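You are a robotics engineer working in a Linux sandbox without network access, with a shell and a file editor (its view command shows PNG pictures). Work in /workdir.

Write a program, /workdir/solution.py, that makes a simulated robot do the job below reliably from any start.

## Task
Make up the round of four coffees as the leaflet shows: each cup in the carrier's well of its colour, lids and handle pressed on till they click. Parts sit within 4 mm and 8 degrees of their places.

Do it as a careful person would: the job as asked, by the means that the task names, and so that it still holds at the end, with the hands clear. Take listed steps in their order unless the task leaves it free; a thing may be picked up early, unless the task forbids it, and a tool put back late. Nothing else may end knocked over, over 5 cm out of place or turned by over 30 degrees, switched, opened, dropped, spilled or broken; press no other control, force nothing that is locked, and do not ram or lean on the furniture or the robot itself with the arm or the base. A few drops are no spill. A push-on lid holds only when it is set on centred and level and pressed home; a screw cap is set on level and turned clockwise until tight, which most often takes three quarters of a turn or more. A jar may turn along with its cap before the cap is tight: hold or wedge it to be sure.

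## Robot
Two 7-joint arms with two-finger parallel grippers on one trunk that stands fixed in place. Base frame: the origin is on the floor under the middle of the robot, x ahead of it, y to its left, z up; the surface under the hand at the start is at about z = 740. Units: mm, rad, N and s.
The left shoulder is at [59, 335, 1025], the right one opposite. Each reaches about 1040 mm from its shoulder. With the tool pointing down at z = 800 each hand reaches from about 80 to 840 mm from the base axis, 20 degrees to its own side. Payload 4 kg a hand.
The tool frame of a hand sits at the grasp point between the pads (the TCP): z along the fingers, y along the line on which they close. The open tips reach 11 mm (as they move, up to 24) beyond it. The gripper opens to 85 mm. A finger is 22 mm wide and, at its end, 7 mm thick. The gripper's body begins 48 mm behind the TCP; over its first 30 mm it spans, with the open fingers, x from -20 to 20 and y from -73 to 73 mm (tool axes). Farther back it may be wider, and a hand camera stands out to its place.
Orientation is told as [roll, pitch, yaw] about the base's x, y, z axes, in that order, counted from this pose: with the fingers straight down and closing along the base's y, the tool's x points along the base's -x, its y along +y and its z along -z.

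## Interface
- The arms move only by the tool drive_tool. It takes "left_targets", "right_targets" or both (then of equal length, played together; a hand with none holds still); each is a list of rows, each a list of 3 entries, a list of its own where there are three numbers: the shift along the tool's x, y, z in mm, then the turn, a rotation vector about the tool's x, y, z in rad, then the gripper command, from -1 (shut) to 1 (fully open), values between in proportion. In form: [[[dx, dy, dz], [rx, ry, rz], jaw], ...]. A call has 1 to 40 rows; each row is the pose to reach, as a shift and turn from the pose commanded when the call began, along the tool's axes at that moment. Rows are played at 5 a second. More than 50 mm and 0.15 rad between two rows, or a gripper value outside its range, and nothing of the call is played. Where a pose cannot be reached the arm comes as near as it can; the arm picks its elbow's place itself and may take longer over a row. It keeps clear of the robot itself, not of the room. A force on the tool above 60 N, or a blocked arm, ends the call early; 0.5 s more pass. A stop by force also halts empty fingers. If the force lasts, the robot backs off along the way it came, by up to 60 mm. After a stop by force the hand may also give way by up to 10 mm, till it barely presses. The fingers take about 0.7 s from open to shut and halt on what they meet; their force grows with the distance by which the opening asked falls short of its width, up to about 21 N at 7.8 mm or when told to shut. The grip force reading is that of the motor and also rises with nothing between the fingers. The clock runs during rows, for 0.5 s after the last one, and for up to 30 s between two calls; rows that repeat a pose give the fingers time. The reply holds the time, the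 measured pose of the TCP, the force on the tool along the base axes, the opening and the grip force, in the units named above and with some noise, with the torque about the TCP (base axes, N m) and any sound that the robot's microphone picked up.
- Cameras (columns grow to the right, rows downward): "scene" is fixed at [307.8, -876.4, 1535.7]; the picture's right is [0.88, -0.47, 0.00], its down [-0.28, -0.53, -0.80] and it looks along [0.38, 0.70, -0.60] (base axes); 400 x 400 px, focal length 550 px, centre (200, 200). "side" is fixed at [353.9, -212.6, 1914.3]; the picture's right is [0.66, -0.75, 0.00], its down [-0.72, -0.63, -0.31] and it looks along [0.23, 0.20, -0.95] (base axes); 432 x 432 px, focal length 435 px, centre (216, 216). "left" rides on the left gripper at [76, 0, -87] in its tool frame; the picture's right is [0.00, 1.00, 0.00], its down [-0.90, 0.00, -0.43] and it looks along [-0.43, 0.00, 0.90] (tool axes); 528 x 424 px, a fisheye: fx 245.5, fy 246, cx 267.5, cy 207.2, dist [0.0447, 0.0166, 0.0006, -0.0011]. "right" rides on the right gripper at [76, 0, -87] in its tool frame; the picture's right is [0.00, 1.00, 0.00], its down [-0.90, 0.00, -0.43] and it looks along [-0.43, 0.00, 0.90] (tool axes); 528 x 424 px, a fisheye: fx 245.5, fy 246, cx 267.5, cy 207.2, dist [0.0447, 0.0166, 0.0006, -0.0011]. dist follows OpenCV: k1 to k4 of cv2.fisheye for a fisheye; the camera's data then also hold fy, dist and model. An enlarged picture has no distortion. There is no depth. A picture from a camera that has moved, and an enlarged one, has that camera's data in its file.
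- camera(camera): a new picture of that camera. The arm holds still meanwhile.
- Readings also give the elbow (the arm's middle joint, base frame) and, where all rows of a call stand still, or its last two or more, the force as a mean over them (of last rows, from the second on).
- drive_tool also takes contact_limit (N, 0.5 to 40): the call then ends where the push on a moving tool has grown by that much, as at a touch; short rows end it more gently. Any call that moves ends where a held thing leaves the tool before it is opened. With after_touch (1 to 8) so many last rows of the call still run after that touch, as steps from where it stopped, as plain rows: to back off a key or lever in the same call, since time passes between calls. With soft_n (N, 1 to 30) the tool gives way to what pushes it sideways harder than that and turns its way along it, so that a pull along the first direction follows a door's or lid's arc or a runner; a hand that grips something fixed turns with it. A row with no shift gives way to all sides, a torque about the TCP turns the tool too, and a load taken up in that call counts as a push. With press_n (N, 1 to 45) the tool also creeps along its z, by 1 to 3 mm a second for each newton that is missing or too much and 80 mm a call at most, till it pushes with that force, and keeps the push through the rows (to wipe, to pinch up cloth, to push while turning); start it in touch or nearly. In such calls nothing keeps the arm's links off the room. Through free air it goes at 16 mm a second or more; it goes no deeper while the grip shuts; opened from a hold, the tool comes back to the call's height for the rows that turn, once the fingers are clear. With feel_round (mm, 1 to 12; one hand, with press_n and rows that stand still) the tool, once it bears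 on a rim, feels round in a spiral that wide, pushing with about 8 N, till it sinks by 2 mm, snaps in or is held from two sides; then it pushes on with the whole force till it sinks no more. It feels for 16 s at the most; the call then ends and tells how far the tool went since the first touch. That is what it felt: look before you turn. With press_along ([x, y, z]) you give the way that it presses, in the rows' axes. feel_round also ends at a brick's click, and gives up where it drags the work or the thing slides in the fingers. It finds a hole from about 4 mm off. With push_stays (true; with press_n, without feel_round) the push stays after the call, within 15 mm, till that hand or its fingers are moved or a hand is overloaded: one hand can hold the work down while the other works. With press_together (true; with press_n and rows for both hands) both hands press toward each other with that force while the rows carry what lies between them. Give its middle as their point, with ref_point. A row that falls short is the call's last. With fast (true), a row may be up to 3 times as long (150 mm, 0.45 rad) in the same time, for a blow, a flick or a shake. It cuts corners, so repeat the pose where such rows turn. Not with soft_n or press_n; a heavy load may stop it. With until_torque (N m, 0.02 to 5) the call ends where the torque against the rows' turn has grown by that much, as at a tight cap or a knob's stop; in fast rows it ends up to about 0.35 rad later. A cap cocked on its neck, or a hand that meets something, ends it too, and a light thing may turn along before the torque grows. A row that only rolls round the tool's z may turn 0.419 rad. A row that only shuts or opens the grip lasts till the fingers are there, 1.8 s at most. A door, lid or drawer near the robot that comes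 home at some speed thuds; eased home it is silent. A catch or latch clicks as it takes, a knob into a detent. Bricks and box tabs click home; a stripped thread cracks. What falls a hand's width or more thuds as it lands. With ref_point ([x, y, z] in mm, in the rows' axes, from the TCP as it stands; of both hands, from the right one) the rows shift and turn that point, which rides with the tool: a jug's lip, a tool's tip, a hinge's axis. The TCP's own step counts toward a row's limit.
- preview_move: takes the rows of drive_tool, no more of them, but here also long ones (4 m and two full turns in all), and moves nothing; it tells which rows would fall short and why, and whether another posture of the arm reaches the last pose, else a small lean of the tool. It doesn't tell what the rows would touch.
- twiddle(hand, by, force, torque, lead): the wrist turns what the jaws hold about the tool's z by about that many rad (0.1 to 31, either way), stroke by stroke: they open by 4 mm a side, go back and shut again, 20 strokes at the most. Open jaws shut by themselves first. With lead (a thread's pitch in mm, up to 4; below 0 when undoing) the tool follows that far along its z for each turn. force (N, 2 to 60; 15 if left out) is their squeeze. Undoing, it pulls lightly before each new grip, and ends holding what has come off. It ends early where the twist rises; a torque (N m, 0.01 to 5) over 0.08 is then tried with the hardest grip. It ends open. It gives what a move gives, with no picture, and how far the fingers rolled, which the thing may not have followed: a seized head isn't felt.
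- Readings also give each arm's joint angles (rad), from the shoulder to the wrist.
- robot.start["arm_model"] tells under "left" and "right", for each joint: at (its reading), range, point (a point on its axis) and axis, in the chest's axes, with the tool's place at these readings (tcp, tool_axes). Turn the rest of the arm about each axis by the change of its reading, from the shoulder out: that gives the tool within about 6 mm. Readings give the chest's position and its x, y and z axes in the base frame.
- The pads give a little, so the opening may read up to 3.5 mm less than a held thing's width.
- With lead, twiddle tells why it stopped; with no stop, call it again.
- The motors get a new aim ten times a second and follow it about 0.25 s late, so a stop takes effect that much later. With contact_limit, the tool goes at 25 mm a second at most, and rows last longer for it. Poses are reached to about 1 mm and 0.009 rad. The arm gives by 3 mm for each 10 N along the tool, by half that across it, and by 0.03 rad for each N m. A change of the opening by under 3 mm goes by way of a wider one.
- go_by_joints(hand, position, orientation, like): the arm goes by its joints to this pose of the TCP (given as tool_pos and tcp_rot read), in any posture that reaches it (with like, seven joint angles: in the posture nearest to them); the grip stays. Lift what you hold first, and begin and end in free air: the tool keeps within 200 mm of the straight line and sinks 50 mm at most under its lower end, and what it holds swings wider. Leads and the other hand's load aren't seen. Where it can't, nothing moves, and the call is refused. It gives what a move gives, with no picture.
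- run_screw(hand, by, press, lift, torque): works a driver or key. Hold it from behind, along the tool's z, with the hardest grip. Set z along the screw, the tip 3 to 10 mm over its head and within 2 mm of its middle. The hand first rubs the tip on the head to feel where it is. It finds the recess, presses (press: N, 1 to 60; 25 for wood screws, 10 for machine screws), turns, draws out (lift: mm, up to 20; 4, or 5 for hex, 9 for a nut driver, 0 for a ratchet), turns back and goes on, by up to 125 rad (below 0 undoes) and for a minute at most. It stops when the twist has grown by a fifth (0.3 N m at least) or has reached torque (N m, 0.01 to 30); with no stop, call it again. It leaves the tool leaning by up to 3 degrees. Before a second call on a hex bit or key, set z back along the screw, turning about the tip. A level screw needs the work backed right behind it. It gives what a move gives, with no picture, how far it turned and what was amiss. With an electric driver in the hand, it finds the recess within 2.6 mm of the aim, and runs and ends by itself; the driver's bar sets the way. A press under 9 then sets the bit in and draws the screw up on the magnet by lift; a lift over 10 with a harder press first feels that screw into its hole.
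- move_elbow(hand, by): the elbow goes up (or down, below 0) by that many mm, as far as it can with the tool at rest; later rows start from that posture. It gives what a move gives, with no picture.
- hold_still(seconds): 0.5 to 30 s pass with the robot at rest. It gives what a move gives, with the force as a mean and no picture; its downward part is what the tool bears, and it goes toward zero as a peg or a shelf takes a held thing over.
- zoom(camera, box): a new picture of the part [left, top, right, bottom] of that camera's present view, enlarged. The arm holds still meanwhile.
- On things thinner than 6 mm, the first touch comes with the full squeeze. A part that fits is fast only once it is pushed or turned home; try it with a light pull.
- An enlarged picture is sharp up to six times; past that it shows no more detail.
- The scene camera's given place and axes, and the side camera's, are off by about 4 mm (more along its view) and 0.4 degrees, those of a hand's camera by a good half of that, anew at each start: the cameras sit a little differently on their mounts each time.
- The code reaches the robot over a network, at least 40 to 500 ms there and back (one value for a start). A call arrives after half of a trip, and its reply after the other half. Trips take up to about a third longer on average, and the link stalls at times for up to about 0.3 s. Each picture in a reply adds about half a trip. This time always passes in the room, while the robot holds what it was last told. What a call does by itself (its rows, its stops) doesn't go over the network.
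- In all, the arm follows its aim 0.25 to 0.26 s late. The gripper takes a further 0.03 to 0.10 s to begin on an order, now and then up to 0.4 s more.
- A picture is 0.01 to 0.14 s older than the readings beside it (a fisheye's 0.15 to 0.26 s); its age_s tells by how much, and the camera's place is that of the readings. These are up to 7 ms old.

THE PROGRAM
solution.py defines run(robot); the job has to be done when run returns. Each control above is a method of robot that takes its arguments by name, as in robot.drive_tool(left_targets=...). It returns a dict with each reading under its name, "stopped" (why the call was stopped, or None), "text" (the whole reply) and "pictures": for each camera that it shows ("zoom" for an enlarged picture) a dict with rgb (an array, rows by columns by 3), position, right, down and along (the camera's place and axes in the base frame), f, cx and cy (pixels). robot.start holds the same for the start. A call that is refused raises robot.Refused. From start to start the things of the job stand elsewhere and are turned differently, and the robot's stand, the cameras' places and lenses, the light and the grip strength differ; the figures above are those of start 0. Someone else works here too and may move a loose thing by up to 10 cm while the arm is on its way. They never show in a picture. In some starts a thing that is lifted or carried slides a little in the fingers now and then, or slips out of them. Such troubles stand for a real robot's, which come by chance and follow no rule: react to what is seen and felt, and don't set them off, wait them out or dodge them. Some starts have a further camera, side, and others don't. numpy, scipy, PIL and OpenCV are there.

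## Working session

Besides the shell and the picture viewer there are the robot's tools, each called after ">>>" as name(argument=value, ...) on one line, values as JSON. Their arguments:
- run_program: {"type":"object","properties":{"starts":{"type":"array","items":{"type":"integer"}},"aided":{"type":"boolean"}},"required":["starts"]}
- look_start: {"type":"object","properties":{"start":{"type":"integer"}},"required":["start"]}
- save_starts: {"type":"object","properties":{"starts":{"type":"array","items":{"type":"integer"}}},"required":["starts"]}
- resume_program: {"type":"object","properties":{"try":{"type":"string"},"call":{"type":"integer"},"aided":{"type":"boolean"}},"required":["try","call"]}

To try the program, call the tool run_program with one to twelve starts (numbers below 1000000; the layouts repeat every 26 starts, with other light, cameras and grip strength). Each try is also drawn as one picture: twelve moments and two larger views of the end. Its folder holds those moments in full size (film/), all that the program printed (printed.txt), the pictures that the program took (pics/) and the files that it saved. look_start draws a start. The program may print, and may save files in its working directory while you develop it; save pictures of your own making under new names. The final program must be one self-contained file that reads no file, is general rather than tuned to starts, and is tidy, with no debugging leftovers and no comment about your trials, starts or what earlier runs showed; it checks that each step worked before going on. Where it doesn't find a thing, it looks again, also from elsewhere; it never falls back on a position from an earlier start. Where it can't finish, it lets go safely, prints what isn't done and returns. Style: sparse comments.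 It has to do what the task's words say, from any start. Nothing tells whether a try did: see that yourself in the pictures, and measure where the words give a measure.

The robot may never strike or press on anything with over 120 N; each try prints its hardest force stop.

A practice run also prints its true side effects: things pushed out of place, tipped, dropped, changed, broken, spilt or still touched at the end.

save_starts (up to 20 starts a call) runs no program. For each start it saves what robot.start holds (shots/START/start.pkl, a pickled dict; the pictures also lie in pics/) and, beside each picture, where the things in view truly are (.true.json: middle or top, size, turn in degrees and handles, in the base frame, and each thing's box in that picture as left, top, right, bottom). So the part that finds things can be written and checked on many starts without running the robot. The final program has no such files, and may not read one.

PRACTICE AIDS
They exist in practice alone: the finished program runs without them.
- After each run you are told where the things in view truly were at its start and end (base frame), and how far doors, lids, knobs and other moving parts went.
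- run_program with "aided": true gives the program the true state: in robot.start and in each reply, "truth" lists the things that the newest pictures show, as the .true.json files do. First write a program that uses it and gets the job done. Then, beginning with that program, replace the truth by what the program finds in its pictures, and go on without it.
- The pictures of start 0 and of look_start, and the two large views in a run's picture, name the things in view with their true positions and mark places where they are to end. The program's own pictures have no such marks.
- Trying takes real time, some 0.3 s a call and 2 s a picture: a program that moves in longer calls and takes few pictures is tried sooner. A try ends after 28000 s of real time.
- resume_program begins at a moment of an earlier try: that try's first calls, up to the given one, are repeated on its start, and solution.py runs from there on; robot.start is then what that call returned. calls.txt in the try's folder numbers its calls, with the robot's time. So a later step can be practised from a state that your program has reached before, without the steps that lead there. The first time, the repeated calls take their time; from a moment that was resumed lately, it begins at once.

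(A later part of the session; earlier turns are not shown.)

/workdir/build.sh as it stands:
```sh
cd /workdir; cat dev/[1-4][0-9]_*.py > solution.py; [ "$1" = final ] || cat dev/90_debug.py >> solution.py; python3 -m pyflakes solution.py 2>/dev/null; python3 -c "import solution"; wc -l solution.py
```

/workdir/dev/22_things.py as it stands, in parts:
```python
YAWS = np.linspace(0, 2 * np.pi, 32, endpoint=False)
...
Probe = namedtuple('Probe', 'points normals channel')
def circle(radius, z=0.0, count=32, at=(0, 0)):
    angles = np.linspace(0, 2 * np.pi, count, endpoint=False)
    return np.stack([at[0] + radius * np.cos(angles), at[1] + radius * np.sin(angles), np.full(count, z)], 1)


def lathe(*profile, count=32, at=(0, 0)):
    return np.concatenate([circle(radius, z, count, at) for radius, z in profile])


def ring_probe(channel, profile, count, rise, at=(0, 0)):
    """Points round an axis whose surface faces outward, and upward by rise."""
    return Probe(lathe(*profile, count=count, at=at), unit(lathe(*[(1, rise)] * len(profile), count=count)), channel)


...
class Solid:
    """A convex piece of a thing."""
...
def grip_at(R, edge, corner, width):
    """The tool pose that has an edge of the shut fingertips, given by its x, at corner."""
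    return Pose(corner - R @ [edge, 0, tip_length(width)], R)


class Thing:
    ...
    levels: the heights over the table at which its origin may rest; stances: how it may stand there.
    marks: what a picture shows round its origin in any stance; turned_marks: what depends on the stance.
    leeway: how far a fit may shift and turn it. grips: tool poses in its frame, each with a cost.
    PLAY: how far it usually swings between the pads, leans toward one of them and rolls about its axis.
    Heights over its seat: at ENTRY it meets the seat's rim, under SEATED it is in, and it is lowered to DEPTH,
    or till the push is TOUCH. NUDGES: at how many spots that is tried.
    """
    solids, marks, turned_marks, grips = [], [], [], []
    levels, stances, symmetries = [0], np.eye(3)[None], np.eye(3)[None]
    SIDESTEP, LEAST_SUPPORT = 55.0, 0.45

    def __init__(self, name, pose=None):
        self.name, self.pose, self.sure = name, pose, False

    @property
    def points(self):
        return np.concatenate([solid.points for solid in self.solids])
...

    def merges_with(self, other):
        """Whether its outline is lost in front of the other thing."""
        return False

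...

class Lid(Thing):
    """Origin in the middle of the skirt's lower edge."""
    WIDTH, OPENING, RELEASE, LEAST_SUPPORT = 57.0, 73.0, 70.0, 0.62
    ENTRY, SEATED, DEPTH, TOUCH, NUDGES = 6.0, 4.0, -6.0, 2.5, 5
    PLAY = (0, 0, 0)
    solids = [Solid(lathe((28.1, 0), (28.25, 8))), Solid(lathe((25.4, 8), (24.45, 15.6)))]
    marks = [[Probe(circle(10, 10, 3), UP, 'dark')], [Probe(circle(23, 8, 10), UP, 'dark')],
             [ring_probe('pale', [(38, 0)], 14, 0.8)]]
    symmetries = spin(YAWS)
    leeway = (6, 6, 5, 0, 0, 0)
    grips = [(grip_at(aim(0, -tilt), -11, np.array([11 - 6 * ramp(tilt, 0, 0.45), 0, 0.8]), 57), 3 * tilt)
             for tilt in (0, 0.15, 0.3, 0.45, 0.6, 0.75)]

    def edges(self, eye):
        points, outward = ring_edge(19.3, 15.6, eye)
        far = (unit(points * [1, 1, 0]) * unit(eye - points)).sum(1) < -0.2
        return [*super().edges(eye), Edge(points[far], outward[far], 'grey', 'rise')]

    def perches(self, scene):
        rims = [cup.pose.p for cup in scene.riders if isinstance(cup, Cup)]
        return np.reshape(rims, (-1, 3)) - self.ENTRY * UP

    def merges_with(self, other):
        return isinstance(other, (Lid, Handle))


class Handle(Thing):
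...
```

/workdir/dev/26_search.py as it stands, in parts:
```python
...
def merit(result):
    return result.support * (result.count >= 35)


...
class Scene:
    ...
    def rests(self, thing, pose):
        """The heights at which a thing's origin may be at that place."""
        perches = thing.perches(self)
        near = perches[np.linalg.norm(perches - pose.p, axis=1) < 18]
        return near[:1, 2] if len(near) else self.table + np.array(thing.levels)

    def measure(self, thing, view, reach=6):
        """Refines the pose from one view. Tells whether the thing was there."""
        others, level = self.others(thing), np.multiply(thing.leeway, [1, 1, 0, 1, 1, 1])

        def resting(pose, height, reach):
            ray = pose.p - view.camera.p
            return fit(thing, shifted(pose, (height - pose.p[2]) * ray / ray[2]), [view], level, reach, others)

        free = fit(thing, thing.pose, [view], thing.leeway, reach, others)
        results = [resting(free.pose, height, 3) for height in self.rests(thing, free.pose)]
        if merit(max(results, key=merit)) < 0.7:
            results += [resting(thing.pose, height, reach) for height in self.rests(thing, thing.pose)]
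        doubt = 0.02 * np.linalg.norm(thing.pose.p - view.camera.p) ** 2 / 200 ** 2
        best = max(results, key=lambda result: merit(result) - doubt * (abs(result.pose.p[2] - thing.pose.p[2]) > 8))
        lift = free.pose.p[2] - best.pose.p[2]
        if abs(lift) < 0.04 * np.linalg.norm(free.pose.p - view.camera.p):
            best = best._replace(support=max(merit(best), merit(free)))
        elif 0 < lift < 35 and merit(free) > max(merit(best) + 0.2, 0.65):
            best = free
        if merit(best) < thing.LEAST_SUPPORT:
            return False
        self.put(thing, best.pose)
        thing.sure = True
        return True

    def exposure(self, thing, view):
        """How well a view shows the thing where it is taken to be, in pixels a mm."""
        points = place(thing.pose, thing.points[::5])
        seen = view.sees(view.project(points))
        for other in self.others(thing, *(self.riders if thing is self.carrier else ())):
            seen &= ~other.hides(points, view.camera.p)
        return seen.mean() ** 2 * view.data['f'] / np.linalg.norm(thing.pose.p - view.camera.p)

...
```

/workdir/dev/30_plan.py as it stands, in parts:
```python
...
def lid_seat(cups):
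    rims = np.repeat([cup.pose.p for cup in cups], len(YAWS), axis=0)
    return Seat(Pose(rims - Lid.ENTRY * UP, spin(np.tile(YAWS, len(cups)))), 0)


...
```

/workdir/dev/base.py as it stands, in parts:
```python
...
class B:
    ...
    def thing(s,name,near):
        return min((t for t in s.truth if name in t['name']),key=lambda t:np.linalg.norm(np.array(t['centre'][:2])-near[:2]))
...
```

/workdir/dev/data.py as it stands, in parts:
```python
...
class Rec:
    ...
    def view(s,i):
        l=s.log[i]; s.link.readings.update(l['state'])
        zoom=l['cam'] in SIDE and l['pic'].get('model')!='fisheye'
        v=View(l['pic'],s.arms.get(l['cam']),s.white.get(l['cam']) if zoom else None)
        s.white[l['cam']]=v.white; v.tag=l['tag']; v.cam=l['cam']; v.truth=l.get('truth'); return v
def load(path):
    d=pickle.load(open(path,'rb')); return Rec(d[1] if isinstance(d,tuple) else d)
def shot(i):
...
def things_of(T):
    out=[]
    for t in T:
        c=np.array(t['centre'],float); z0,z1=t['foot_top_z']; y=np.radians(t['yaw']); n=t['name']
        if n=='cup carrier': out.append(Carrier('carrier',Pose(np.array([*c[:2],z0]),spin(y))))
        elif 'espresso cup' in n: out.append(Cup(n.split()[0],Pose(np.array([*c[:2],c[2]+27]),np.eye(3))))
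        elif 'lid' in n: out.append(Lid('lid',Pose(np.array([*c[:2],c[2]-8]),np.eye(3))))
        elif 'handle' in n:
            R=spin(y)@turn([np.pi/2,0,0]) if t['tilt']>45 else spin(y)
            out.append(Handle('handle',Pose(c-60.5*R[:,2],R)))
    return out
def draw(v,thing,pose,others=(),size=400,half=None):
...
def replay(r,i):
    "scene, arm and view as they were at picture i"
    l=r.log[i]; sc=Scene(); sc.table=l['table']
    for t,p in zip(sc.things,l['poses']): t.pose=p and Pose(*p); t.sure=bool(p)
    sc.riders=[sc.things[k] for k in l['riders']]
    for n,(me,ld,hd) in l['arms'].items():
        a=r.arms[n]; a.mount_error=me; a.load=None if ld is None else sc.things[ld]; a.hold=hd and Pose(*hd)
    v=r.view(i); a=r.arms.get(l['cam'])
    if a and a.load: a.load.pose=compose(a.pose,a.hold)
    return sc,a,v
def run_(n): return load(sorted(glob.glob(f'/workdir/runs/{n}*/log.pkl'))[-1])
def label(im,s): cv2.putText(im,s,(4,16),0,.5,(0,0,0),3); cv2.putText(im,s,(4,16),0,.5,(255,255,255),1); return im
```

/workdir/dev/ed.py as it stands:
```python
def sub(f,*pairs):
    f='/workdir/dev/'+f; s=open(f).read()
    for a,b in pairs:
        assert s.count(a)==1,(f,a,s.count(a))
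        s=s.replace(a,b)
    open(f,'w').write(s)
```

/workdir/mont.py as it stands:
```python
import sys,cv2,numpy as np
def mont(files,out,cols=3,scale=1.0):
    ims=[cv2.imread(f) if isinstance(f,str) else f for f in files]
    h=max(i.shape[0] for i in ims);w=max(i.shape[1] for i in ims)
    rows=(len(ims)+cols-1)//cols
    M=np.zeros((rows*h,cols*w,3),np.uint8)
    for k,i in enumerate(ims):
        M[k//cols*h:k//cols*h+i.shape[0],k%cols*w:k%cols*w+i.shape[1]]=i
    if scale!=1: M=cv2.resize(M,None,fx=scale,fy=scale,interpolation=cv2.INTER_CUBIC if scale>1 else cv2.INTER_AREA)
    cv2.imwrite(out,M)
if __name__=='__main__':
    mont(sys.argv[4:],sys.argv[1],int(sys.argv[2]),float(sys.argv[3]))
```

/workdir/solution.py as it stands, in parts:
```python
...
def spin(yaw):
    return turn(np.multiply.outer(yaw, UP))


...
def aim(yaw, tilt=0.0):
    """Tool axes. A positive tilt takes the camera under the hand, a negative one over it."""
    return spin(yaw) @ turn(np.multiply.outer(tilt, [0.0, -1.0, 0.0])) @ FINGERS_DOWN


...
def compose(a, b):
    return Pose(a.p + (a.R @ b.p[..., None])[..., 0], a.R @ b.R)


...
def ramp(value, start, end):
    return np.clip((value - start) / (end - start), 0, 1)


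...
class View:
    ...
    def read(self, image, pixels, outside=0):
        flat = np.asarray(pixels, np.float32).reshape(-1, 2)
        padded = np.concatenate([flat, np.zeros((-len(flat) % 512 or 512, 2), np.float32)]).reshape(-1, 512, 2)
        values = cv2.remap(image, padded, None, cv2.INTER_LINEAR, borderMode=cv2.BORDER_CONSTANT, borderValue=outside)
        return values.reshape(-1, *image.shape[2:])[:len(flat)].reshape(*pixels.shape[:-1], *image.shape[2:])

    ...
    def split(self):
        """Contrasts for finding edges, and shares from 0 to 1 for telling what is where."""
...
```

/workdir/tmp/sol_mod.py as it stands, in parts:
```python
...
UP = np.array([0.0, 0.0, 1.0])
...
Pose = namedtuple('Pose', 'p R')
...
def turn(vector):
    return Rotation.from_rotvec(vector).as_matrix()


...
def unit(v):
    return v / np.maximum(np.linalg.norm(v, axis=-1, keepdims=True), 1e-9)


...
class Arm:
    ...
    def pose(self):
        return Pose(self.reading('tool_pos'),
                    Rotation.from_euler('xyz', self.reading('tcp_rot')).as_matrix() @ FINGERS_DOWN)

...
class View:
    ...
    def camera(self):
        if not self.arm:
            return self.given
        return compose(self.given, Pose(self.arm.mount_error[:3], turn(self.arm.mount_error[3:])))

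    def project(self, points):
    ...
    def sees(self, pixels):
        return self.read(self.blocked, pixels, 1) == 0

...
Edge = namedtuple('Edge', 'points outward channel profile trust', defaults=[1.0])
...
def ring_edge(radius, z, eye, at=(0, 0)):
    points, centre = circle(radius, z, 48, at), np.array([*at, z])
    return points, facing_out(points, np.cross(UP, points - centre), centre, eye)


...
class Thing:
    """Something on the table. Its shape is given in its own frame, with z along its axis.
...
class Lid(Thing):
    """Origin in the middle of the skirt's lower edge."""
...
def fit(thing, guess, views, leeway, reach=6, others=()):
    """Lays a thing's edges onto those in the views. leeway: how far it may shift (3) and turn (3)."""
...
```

View /workdir/tmp/a.png

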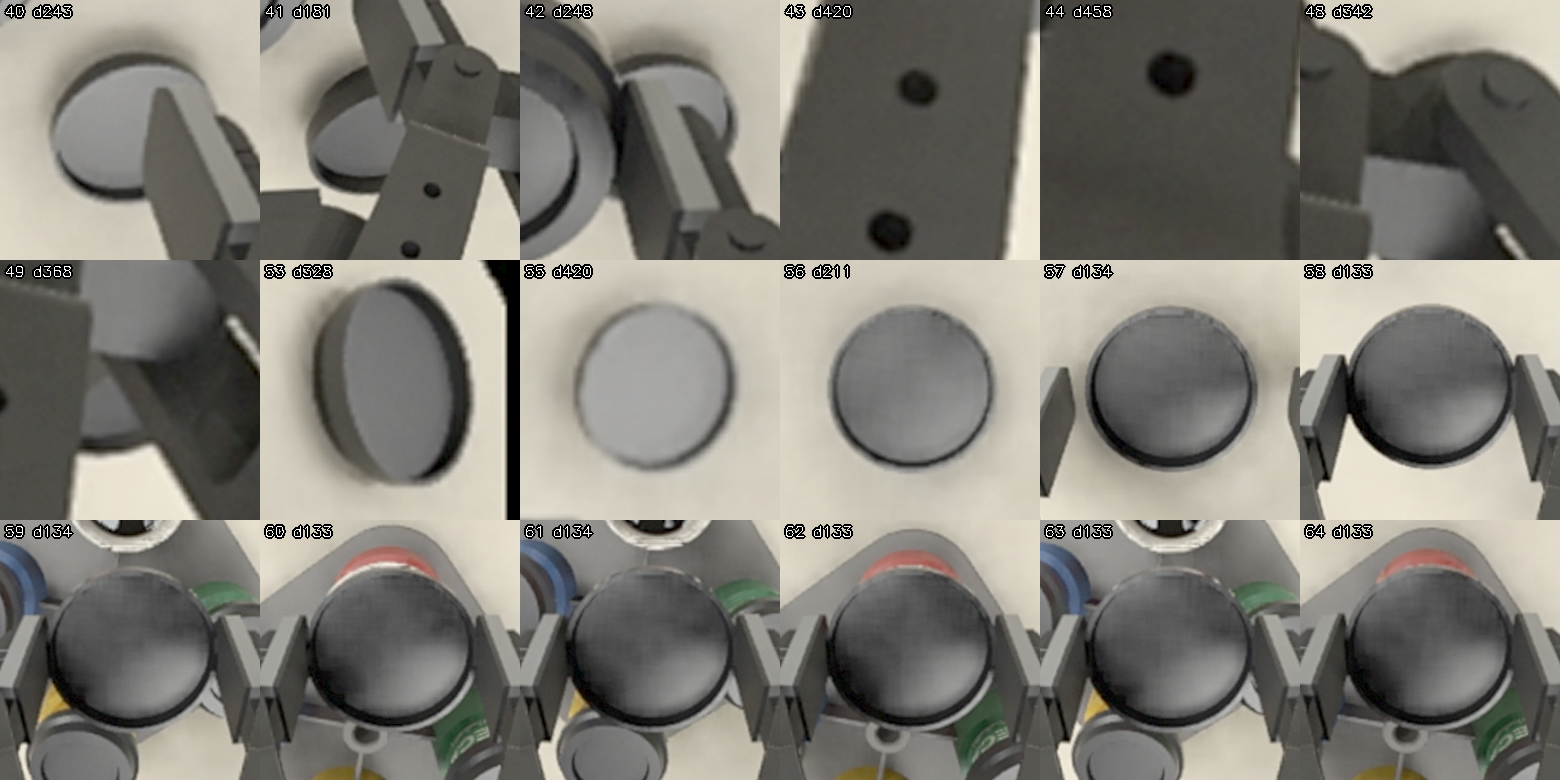

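```bash
cd /workdir && export PYTHONPATH=dev:tmp:$PYTHONPATH OMP_NUM_THREADS=1 OPENBLAS_NUM_THREADS=1; cat > tmp/u2.py <<'E'
from data import *
ims=[]
for n in ['028_start6','028_start2','028_start38','028_start39','019_start27','019_start33']:
  r=run_(n); got=[]
  for i,l in enumerate(r.log):
    for t in l['truth'] or []:
        if 'lid' in t['name'] and t['tilt']<5 and t['centre'][2]<750:
            v=r.view(i); c=np.array(t['centre'],float); px=v.project(c); d=np.linalg.norm(v.camera.p-c)
            if abs(px[0]-267)<50 and 60<px[1]<300 and d<260 and len(got)<3 and i>36:
                h=45*245/d; k=130/h
                im=cv2.warpAffine(v.rgb.astype(np.uint8),np.array([[k,0,130-px[0]*k],[0,k,130-px[1]*k]]),(260,260),flags=cv2.INTER_CUBIC)[...,::-1].copy()
                im=(255*(im/255.)**0.6).astype(np.uint8)
                got.append(label(im,f'{n} {i} d{d:.0f}'))
  ims+=got
while len(ims)%6: ims.append(ims[0]*0)
cv2.imwrite('tmp/a.png',np.vstack([np.hstack(ims[i:i+6]) for i in range(0,len(ims),6)]))
E
python3 tmp/u2.py
```

```text
(no output)
```

View /workdir/tmp/a.png

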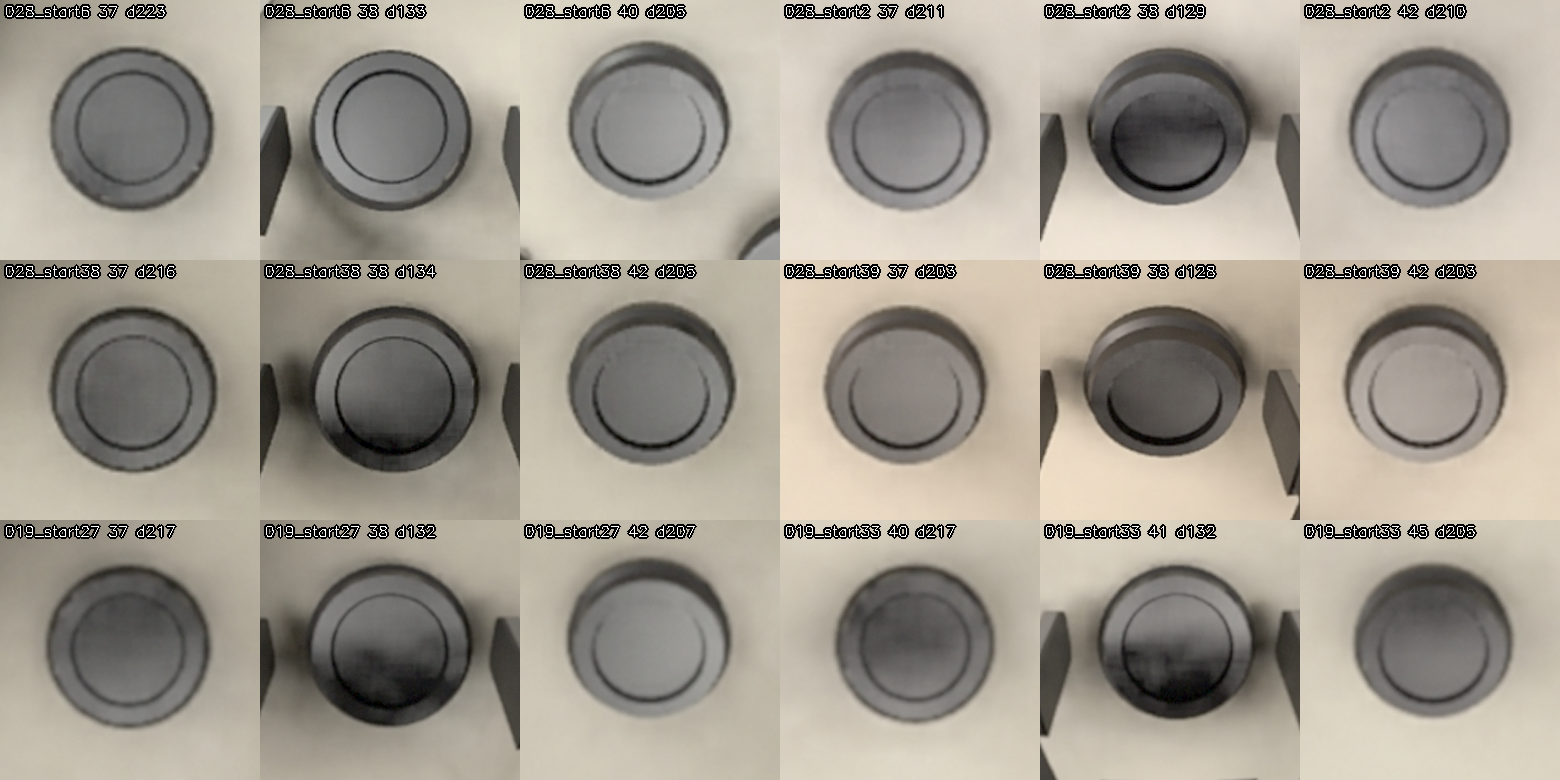

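```bash
cd /workdir && export PYTHONPATH=dev:tmp:$PYTHONPATH OMP_NUM_THREADS=1 OPENBLAS_NUM_THREADS=1; ls runs/028_start6; cat > tmp/u3.py <<'E'
from data import *
r=run_('028_start6')
FL=turn([np.pi,0,0])
class U(Lid):
    r_,z_=26.3,6
    def edges(self,eye):
        points,outward=ring_edge(self.r_,self.z_,eye)
        far=(unit(points*[1,1,0])*unit(eye-points)).sum(1)<-0.2
        return [*Thing.edges(self,eye),Edge(points[far],outward[far],'grey','fall')]
for i,l in enumerate(r.log):
    if i<40: continue
    for t in l['truth'] or []:
        if 'lid' in t['name'] and t['tilt']>170:
            sc,a,v=replay(r,i); c=np.array(t['centre'],float); px=v.project(c); d=np.linalg.norm(v.camera.p-c)
            if not v.sees(px[None])[0]: continue
            u=U('lid'); g=Pose(c+8*UP,FL); out=[]
            for rr,zz in ((26.3,6),(26.3,7),(26.3,8),(25.5,6),(27,6),(27,8)):
                u.r_,u.z_=rr,zz
                f=fit(u,g,[v],(6,6,0.3,0,0,0),4); out.append(round(f.support,2))
            u.r_,u.z_=26.3,6; f=fit(u,g,[v],(6,6,5,0,0,0),4)
            up=fit(Lid('lid'),Pose(c-8*UP,np.eye(3)),[v],(6,6,5,0,0,0),6); up0=fit(Lid('lid'),Pose(c-8*UP,np.eye(3)),[v],(6,6,0,0,0,0),6)
            print(i,round(d),c,out,'free',round(f.support,2),f.count,f.pose.p-g.p,'upright',round(up.support,2),round(up0.support,2),up.pose.p-c+8*UP)
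E
python3 tmp/u3.py
```

```text
calls.txt
film
film.png
log.pkl
pics
printed.txt
solution.py
trace.txt
40 243 [ 688. -293.  748.] [np.float64(0.98), np.float64(1.0), np.float64(0.92), np.float64(1.0), np.float64(0.94), np.float64(0.98)] free 1.0 51 [-0.22 -0.58 -2.73] upright 0.85 0.85 [-1.38 -3.05 -0.32]
45 227 [ 688. -293.  748.] [np.float64(0.72), np.float64(0.72), np.float64(0.68), np.float64(0.74), np.float64(0.58), np.float64(0.71)] free 0.72 65 [-0.82  0.24  0.06] upright 0.58 0.51 [ 1.05 -0.61  3.31]
47 232 [ 688. -293.  748.] [np.float64(0.69), np.float64(0.69), np.float64(0.65), np.float64(0.69), np.float64(0.58), np.float64(0.69)] free 0.84 57 [-8.21  2.87 10.57] upright 0.57 0.55 [ 0.56 -0.28  4.55]
53 328 [ 688. -293.  748.] [np.float64(0.93), np.float64(0.93), np.float64(0.8), np.float64(0.93), np.float64(0.91), np.float64(0.81)] free 0.93 54 [0.2  1.46 0.11] upright 0.71 0.66 [-0.04  1.5   4.4 ]
54 308 [ 688. -293.  748.] [np.float64(0.91), np.float64(0.85), np.float64(0.71), np.float64(0.9), np.float64(0.88), np.float64(0.82)] free 0.91 70 [ 0.65  0.64 -0.64] upright 0.58 0.49 [1.59 2.4  5.07]
55 419 [ 688. -293.  748.] [np.float64(0.92), np.float64(0.98), np.float64(0.96), np.float64(0.99), np.float64(0.76), np.float64(0.96)] free 0.92 89 [1.03 5.4  7.83] upright 0.82 0.52 [ 1.1   5.52 16.1 ]
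56 211 [ 688. -293.  748.] [np.float64(0.99), np.float64(0.99), np.float64(0.98), np.float64(0.9), np.float64(0.89), np.float64(0.96)] free 1.0 88 [ 0.18  0.16 -2.71] upright 0.82 0.57 [0.19 0.18 4.74]
57 133 [ 688. -293.  748.] [np.float64(0.83), np.float64(0.83), np.float64(0.82), np.float64(0.82), np.float64(0.72), np.float64(0.81)] free 0.78 95 [-0.1   0.19 -1.3 ] upright 0.66 0.44 [-0.71  0.46  5.8 ]
58 133 [ 687. -292.  839.] [np.float64(0.8), np.float64(0.81), np.float64(0.83), np.float64(0.84), np.float64(0.57), np.float64(0.81)] free 0.87 70 [-0.24  0.6  -2.2 ] upright 0.67 0.52 [-0.7   0.92  5.13]
59 134 [681.  10. 837.] [np.float64(0.49), np.float64(0.38), np.float64(0.5), np.float64(0.41), np.float64(0.56), np.float64(0.33)] free 0.69 72 [-1.14 -2.02 -5.41] upright 0.41 0.47 [-1.53 -1.09  4.08]
60 133 [711.  55. 812.] [np.float64(0.48), np.float64(0.6), np.float64(0.63), np.float64(0.64), np.float64(0.58), np.float64(0.55)] free 0.74 71 [-0.71 -0.57 -3.95] upright 0.63 0.37 [-0.53 -0.63  3.06]
61 133 [677.  12. 841.] [np.float64(0.56), np.float64(0.44), np.float64(0.43), np.float64(0.46), np.float64(0.57), np.float64(0.42)] free 0.65 72 [-1.24 -1.64 -5.94] upright 0.41 0.48 [-2.31 -1.52  2.54]
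62 133 [711.  57. 815.] [np.float64(0.39), np.float64(0.5), np.float64(0.53), np.float64(0.5), np.float64(0.55), np.float64(0.49)] free 0.81 72 [-0.68 -1.1  -5.01] upright 0.59 0.46 [-0.64 -0.87  1.98]
63 133 [680.  12. 839.] [np.float64(0.38), np.float64(0.38), np.float64(0.38), np.float64(0.41), np.float64(0.57), np.float64(0.36)] free 0.62 72 [-1.7  -1.82 -6.21] upright 0.35 0.48 [-1.95 -0.35  4.24]
64 133 [712.  56. 815.] [np.float64(0.45), np.float64(0.55), np.float64(0.55), np.float64(0.58), np.float64(0.57), np.float64(0.54)] free 0.68 71 [-1.04  0.2  -4.11] upright 0.49 0.45 [-0.93  0.29  3.45]
65 380 [ 688. -292.  748.] [np.float64(1.0), np.float64(1.0), np.float64(1.0), np.float64(1.0), np.float64(1.0), np.float64(1.0)] free 1.0 71 [0.21 0.14 3.71] upright 1.0 0.86 [0.23 0.14 9.58]
66 213 [ 688. -292.  748.] [np.float64(0.99), np.float64(1.0), np.float64(0.98), np.float64(0.87), np.float64(0.89), np.float64(0.98)] free 1.0 88 [-0.18  0.33 -2.45] upright 0.81 0.52 [-0.18  0.36  5.14]
67 130 [ 688. -292.  748.] [np.float64(0.71), np.float64(0.69), np.float64(0.69), np.float64(0.69), np.float64(0.65), np.float64(0.67)] free 0.69 94 [-0.04  0.38 -1.55] upright 0.6 0.48 [-0.85  0.73  5.27]
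68 381 [ 688. -292.  748.] [np.float64(1.0), np.float64(1.0), np.float64(1.0), np.float64(1.0), np.float64(1.0), np.float64(1.0)] free 1.0 71 [-0.03 -0.1   3.62] upright 1.0 0.92 [-0.01 -0.09  9.49]
69 213 [ 688. -292.  748.] [np.float64(0.99), np.float64(1.0), np.float64(0.99), np.float64(0.99), np.float64(0.87), np.float64(0.97)] free 1.0 89 [-0.03  0.14 -1.91] upright 0.82 0.5 [-0.04  0.2   5.83]
70 130 [ 688. -292.  748.] [np.float64(0.73), np.float64(0.76), np.float64(0.76), np.float64(0.75), np.float64(0.54), np.float64(0.72)] free 0.73 95 [0.27 0.38 0.52] upright 0.55 0.34 [0.43 0.38 8.16]
71 379 [ 688. -292.  748.] [np.float64(1.0), np.float64(1.0), np.float64(1.0), np.float64(1.0), np.float64(1.0), np.float64(1.0)] free 1.0 71 [ 0.06 -0.02  3.57] upright 1.0 0.87 [0.09 0.02 9.39]
72 217 [ 688. -292.  748.] [np.float64(0.99), np.float64(1.0), np.float64(1.0), np.float64(1.0), np.float64(0.87), np.float64(0.98)] free 1.0 89 [ 0.16  0.55 -1.71] upright 0.81 0.49 [0.17 0.6  5.95]
73 131 [ 688. -292.  748.] [np.float64(0.74), np.float64(0.74), np.float64(0.73), np.float64(0.75), np.float64(0.52), np.float64(0.7)] free 0.75 95 [0.63 0.5  0.63] upright 0.61 0.33 [0.84 0.49 8.59]
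74 381 [ 688. -292.  748.] [np.float64(1.0), np.float64(1.0), np.float64(1.0), np.float64(1.0), np.float64(1.0), np.float64(1.0)] free 1.0 71 [0.15 0.16 3.76] upright 1.0 0.8 [0.16 0.15 9.61]
75 213 [ 688. -292.  748.] [np.float64(1.0), np.float64(1.0), np.float64(1.0), np.float64(1.0), np.float64(0.88), np.float64(0.98)] free 1.0 89 [ 0.1   0.56 -1.87] upright 0.82 0.51 [0.11 0.63 5.85]
76 129 [ 688. -292.  748.] [np.float64(0.74), np.float64(0.77), np.float64(0.76), np.float64(0.77), np.float64(0.54), np.float64(0.74)] free 0.72 95 [0.6  0.56 0.59] upright 0.54 0.34 [0.75 0.57 8.42]
77 381 [ 688. -292.  748.] [np.float64(1.0), np.float64(1.0), np.float64(1.0), np.float64(1.0), np.float64(1.0), np.float64(1.0)] free 1.0 71 [-0.07  0.02  3.99] upright 1.0 0.82 [-0.03  0.01  9.83]
78 216 [ 688. -292.  748.] [np.float64(0.99), np.float64(1.0), np.float64(1.0), np.float64(1.0), np.float64(0.84), np.float64(0.99)] free 1.0 88 [ 0.25  0.45 -1.88] upright 0.82 0.5 [0.21 0.46 5.74]
79 130 [ 688. -292.  748.] [np.float64(0.76), np.float64(0.78), np.float64(0.8), np.float64(0.8), np.float64(0.56), np.float64(0.75)] free 0.76 95 [0.56 0.35 0.46] upright 0.56 0.32 [0.77 0.36 8.26]
80 382 [ 688. -292.  748.] [np.float64(1.0), np.float64(1.0), np.float64(1.0), np.float64(1.0), np.float64(1.0), np.float64(1.0)] free 1.0 71 [0.17 0.13 3.59] upright 1.0 0.87 [0.18 0.13 9.47]
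81 215 [ 688. -292.  748.] [np.float64(0.97), np.float64(0.98), np.float64(0.99), np.float64(0.93), np.float64(0.87), np.float64(0.93)] free 0.99 89 [ 0.03  0.38 -2.27] upright 0.8 0.52 [0.04 0.45 5.39]
82 130 [ 688. -292.  748.] [np.float64(0.79), np.float64(0.79), np.float64(0.81), np.float64(0.81), np.float64(0.56), np.float64(0.77)] free 0.79 95 [-0.01  0.3  -0.07] upright 0.59 0.41 [-0.6   0.66  6.27]
```

```bash
cd /workdir && export PYTHONPATH=dev:tmp:$PYTHONPATH OMP_NUM_THREADS=1 OPENBLAS_NUM_THREADS=1; cat > tmp/u4.py <<'E'
from data import *
r=run_('028_start6')
FL=turn([np.pi,0,0])
class U(Lid):
    r_,z_=26.3,6
    def edges(self,eye):
        points,outward=ring_edge(self.r_,self.z_,eye)
        far=(unit(points*[1,1,0])*unit(eye-points)).sum(1)<-0.2
        return [*Thing.edges(self,eye),Edge(points[far],outward[far],'grey','fall')]
ims=[]
for i in (57,67,70,58,59,60):
    t=[t for t in r.log[i]['truth'] if 'lid' in t['name'] and t['tilt']>170][0]
    sc,a,v=replay(r,i); c=np.array(t['centre'],float); print(t)
    u=U('lid'); f=fit(u,Pose(c+7.6*UP,FL),[v],(6,6,0.3,0,0,0),4)
    v.rgb=255*(v.rgb/255)**0.6
    ims.append(label(draw(v,u,f.pose,size=500),str(i)))
cv2.imwrite('tmp/a.png',np.vstack([np.hstack(ims[:3]),np.hstack(ims[3:])]))
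E
python3 tmp/u4.py
```

```text
{'name': 'espresso lid', 'centre': [688.0, -293.0, 748.0], 'size': [57.0, 57.0, 16.0], 'yaw': 72.0, 'tilt': 180, 'foot_top_z': [740.0, 756.0]}
{'name': 'espresso lid', 'centre': [688.0, -292.0, 748.0], 'size': [57.0, 57.0, 16.0], 'yaw': 83.0, 'tilt': 180, 'foot_top_z': [740.0, 756.0]}
{'name': 'espresso lid', 'centre': [688.0, -292.0, 748.0], 'size': [57.0, 57.0, 16.0], 'yaw': 83.0, 'tilt': 180, 'foot_top_z': [740.0, 756.0]}
{'name': 'espresso lid', 'centre': [687.0, -292.0, 839.0], 'size': [57.0, 57.0, 16.0], 'yaw': 73.0, 'tilt': 180, 'foot_top_z': [830.0, 847.0]}
{'name': 'espresso lid', 'centre': [681.0, 10.0, 837.0], 'size': [57.0, 57.0, 16.0], 'yaw': 83.0, 'tilt': 179, 'foot_top_z': [829.0, 846.0]}
{'name': 'espresso lid', 'centre': [711.0, 55.0, 812.0], 'size': [57.0, 57.0, 16.0], 'yaw': 83.0, 'tilt': 179, 'foot_top_z': [803.0, 820.0]}
```

View /workdir/tmp/a.png

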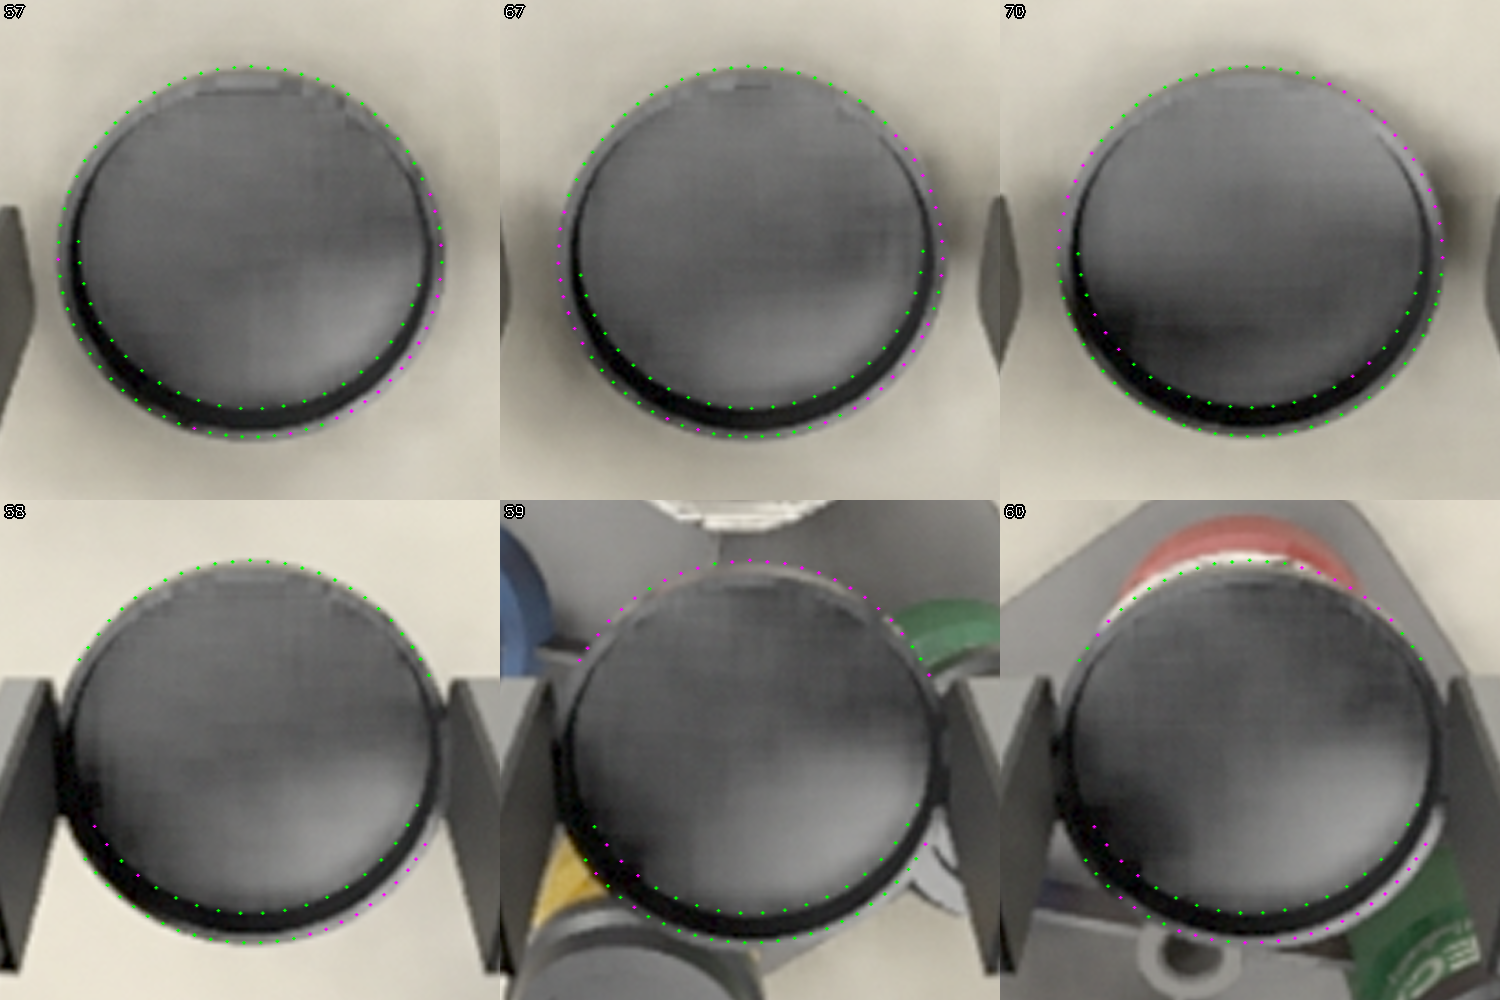

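```bash
cd /workdir && export PYTHONPATH=dev:tmp:$PYTHONPATH OMP_NUM_THREADS=1 OPENBLAS_NUM_THREADS=1; mkdir -p bak && cp dev/[1-4]*.py dev/90_debug.py bak/ && sh build.sh final && cp solution.py bak/solution_028.py && python3 - <<'E'
from ed import sub
s=open('dev/22_things.py').read()
a=s.index('class Lid(Thing):'); b=s.index('    def merges_with(self, other):\n        return isinstance(other, (Lid, Handle))')
s=s[:a]+'''class Lid(Thing):
    """Origin in its middle. One that has fallen may lie upside down."""
    WIDTH, OPENING, RELEASE, LEAST_SUPPORT, OVER_RIM = 57.0, 73.0, 70.0, 0.62, 1.8
    ENTRY, SEATED, DEPTH, TOUCH, NUDGES = 6.0, 4.0, -6.0, 2.5, 5
    PLAY = (0, 0, 0)
    solids = [Solid(lathe((28.1, -7.8), (28.25, 0.2))), Solid(lathe((25.4, 0.2), (24.45, 7.8)))]
    marks = [[Probe(circle(10, 2, 3), UP, 'dark')], [Probe(circle(23, 0, 10), UP, 'dark')],
             [ring_probe('pale', [(38, -7.8)], 14, 0.8)]]
    levels, symmetries, overturns = [7.8], spin(YAWS), [np.diag([-1.0, 1.0, -1.0])]
    leeway = (6, 6, 5, 0, 0, 0)
    grips = [(grip_at(aim(0, -tilt), -11, np.array([11 - 6 * ramp(tilt, 0, 0.45), 0, -7]), 57), 3 * tilt)
             for tilt in (0, 0.15, 0.3, 0.45, 0.6, 0.75)]

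    def edges(self, eye):
        def far_arc(radius, z, profile):
            points, outward = ring_edge(radius, z, eye)
            far = (unit(points * [1, 1, 0]) * unit(eye - points)).sum(1) < -0.2
            return Edge(points[far], outward[far], 'grey', profile)

        return [*super().edges(eye), far_arc(19.3, 7.8, 'rise') if eye[2] > 0 else far_arc(26.3, -1, 'fall')]

    def perches(self, scene):
        rims = [cup.pose.p for cup in scene.riders if isinstance(cup, Cup)]
        return np.reshape(rims, (-1, 3)) + self.OVER_RIM * UP

'''+s[b:]
open('dev/22_things.py','w').write(s)
sub('22_things.py',("    levels, stances, symmetries = [0], np.eye(3)[None], np.eye(3)[None]","    levels, stances, symmetries, overturns = [0], np.eye(3)[None], np.eye(3)[None], []"))
sub('30_plan.py',("rims - Lid.ENTRY * UP","rims + Lid.OVER_RIM * UP"))
sub('26_search.py',("""        doubt = 0.02 *""","""        for R in thing.overturns if thing not in self.riders else ():
            pose = Pose(free.pose.p, free.pose.R @ R)
            other_way = resting(pose, self.rests(thing, pose)[0], 6)
            if merit(other_way) > max(map(merit, [*results, free])) + 0.1:
                results, free = [other_way], other_way
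        doubt = 0.02 *"""))
sub('90_debug.py',("Lid: 8,","Lid: 0,"))
sub('data.py',("np.array([*c[:2],c[2]-8]),np.eye(3))","c,np.eye(3) if t['tilt']<90 else Lid.overturns[0])"),
 ("    sc.riders=[sc","    if r.old:\n        for t in sc.lids: t.pose=t.pose and compose(t.pose,Pose(7.8*UP,np.eye(3)))\n    sc.riders=[sc"),
 ("a.hold=hd and Pose(*hd)","a.hold=hd and Pose(*hd)\n        if r.old and isinstance(a.load,Lid): a.hold=compose(a.hold,Pose(7.8*UP,np.eye(3)))"),
 ("d=pickle.load(open(path,'rb')); return Rec(d[1] if isinstance(d,tuple) else d)","d=pickle.load(open(path,'rb')); r=Rec(d[1] if isinstance(d,tuple) else d); r.old=int(path.split('runs/')[1][:3])<35; return r"))
E
cat > tmp/u5.py <<'E'
# stance decisions for all loose lids in logged views
from data import *
from multiprocessing import Pool
def one(p):
    r=load(p); out=[]; rng=np.random.default_rng(0)
    for i,l in enumerate(r.log):
        if i<14: continue
        sc,a,v=replay(r,i)
        for t in l['truth'] or []:
            if 'lid' not in t['name'] or t['centre'][2]>750: continue
            c=np.array(t['centre'],float)
            lid=min((x for x in sc.lids if x.pose),key=lambda x:np.linalg.norm(x.pose.p-c))
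            if lid in sc.riders or lid is a.load: continue
            keep=lid.pose
            for start in (0,1):
                lid.pose=Pose(np.array([*(c[:2]+rng.normal(0,1.5,2)),sc.table+7.8]),[np.eye(3),Lid.overturns[0]][start])
                ex=sc.exposure(lid,v)
                if ex<0.25: continue
                ok=sc.measure(lid,v)
                out.append((p.split('/')[-2],i,ex,t['tilt']>90,start,ok,lid.pose.R[2,2]<0,np.linalg.norm(lid.pose.p-c)))
            lid.pose=keep
    return out
ps=sorted(glob.glob('runs/028*/log.pkl')+glob.glob('runs/019*/log.pkl')+glob.glob('runs/018*/log.pkl'))
R=sum(Pool(8).map(one,ps),[])
from collections import Counter
for lo,hi in ((.25,.6),(.6,1),(1,1.5),(1.5,9)):
    print(lo,hi,sorted(Counter((('up','DOWN')[x[3]],'start '+('up','DOWN')[x[4]],('up','DOWN')[int(x[6])] if x[5] else 'fail') for x in R if lo<=x[2]<hi).items()))
print([x[:3] for x in R if x[5] and x[6] and not x[3] and not x[4]][:20])
print(np.round([x[7] for x in R if x[3] and x[5] and x[6]],1))
E
nproc; time python3 tmp/u5.py
```

```text
1488 solution.py
1
0.25 0.6 [(('DOWN', 'start DOWN', 'DOWN'), 5), (('DOWN', 'start up', 'DOWN'), 5), (('up', 'start DOWN', 'DOWN'), 268), (('up', 'start DOWN', 'fail'), 15), (('up', 'start DOWN', 'up'), 137), (('up', 'start up', 'DOWN'), 2), (('up', 'start up', 'fail'), 8), (('up', 'start up', 'up'), 397)]
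0.6 1 [(('DOWN', 'start DOWN', 'DOWN'), 7), (('DOWN', 'start up', 'DOWN'), 1), (('DOWN', 'start up', 'up'), 6), (('up', 'start DOWN', 'DOWN'), 121), (('up', 'start DOWN', 'up'), 310), (('up', 'start up', 'up'), 439)]
1 1.5 [(('DOWN', 'start DOWN', 'DOWN'), 7), (('DOWN', 'start up', 'DOWN'), 7), (('up', 'start DOWN', 'DOWN'), 12), (('up', 'start DOWN', 'up'), 217), (('up', 'start up', 'up'), 226)]
1.5 9 [(('DOWN', 'start DOWN', 'DOWN'), 7), (('DOWN', 'start up', 'DOWN'), 7), (('up', 'start DOWN', 'fail'), 1), (('up', 'start DOWN', 'up'), 106), (('up', 'start up', 'up'), 107)]
[('018_start17', 26, np.float64(0.5209971683938145)), ('028_start39', 49, np.float64(0.2642936837822289))]
[0.9 0.9 0.4 0.4 0.3 0.3 0.8 0.8 1.  1.  1.9 1.9 0.7 0.7 0.3 0.3 0.4 0.6 0.6 0.5 0.5 0.2 0.4 0.4 0.4 0.4 0.2 0.8 0.8 0.4 0.4 0.3 0.8 0.8 0.6 0.6 0.2 0.8 0.8 0.4 0.4 0.3
 0.7 0.7 0.4 0.4]
real	3m37.834s
user	7m1.531s
sys	0m2.301s
```

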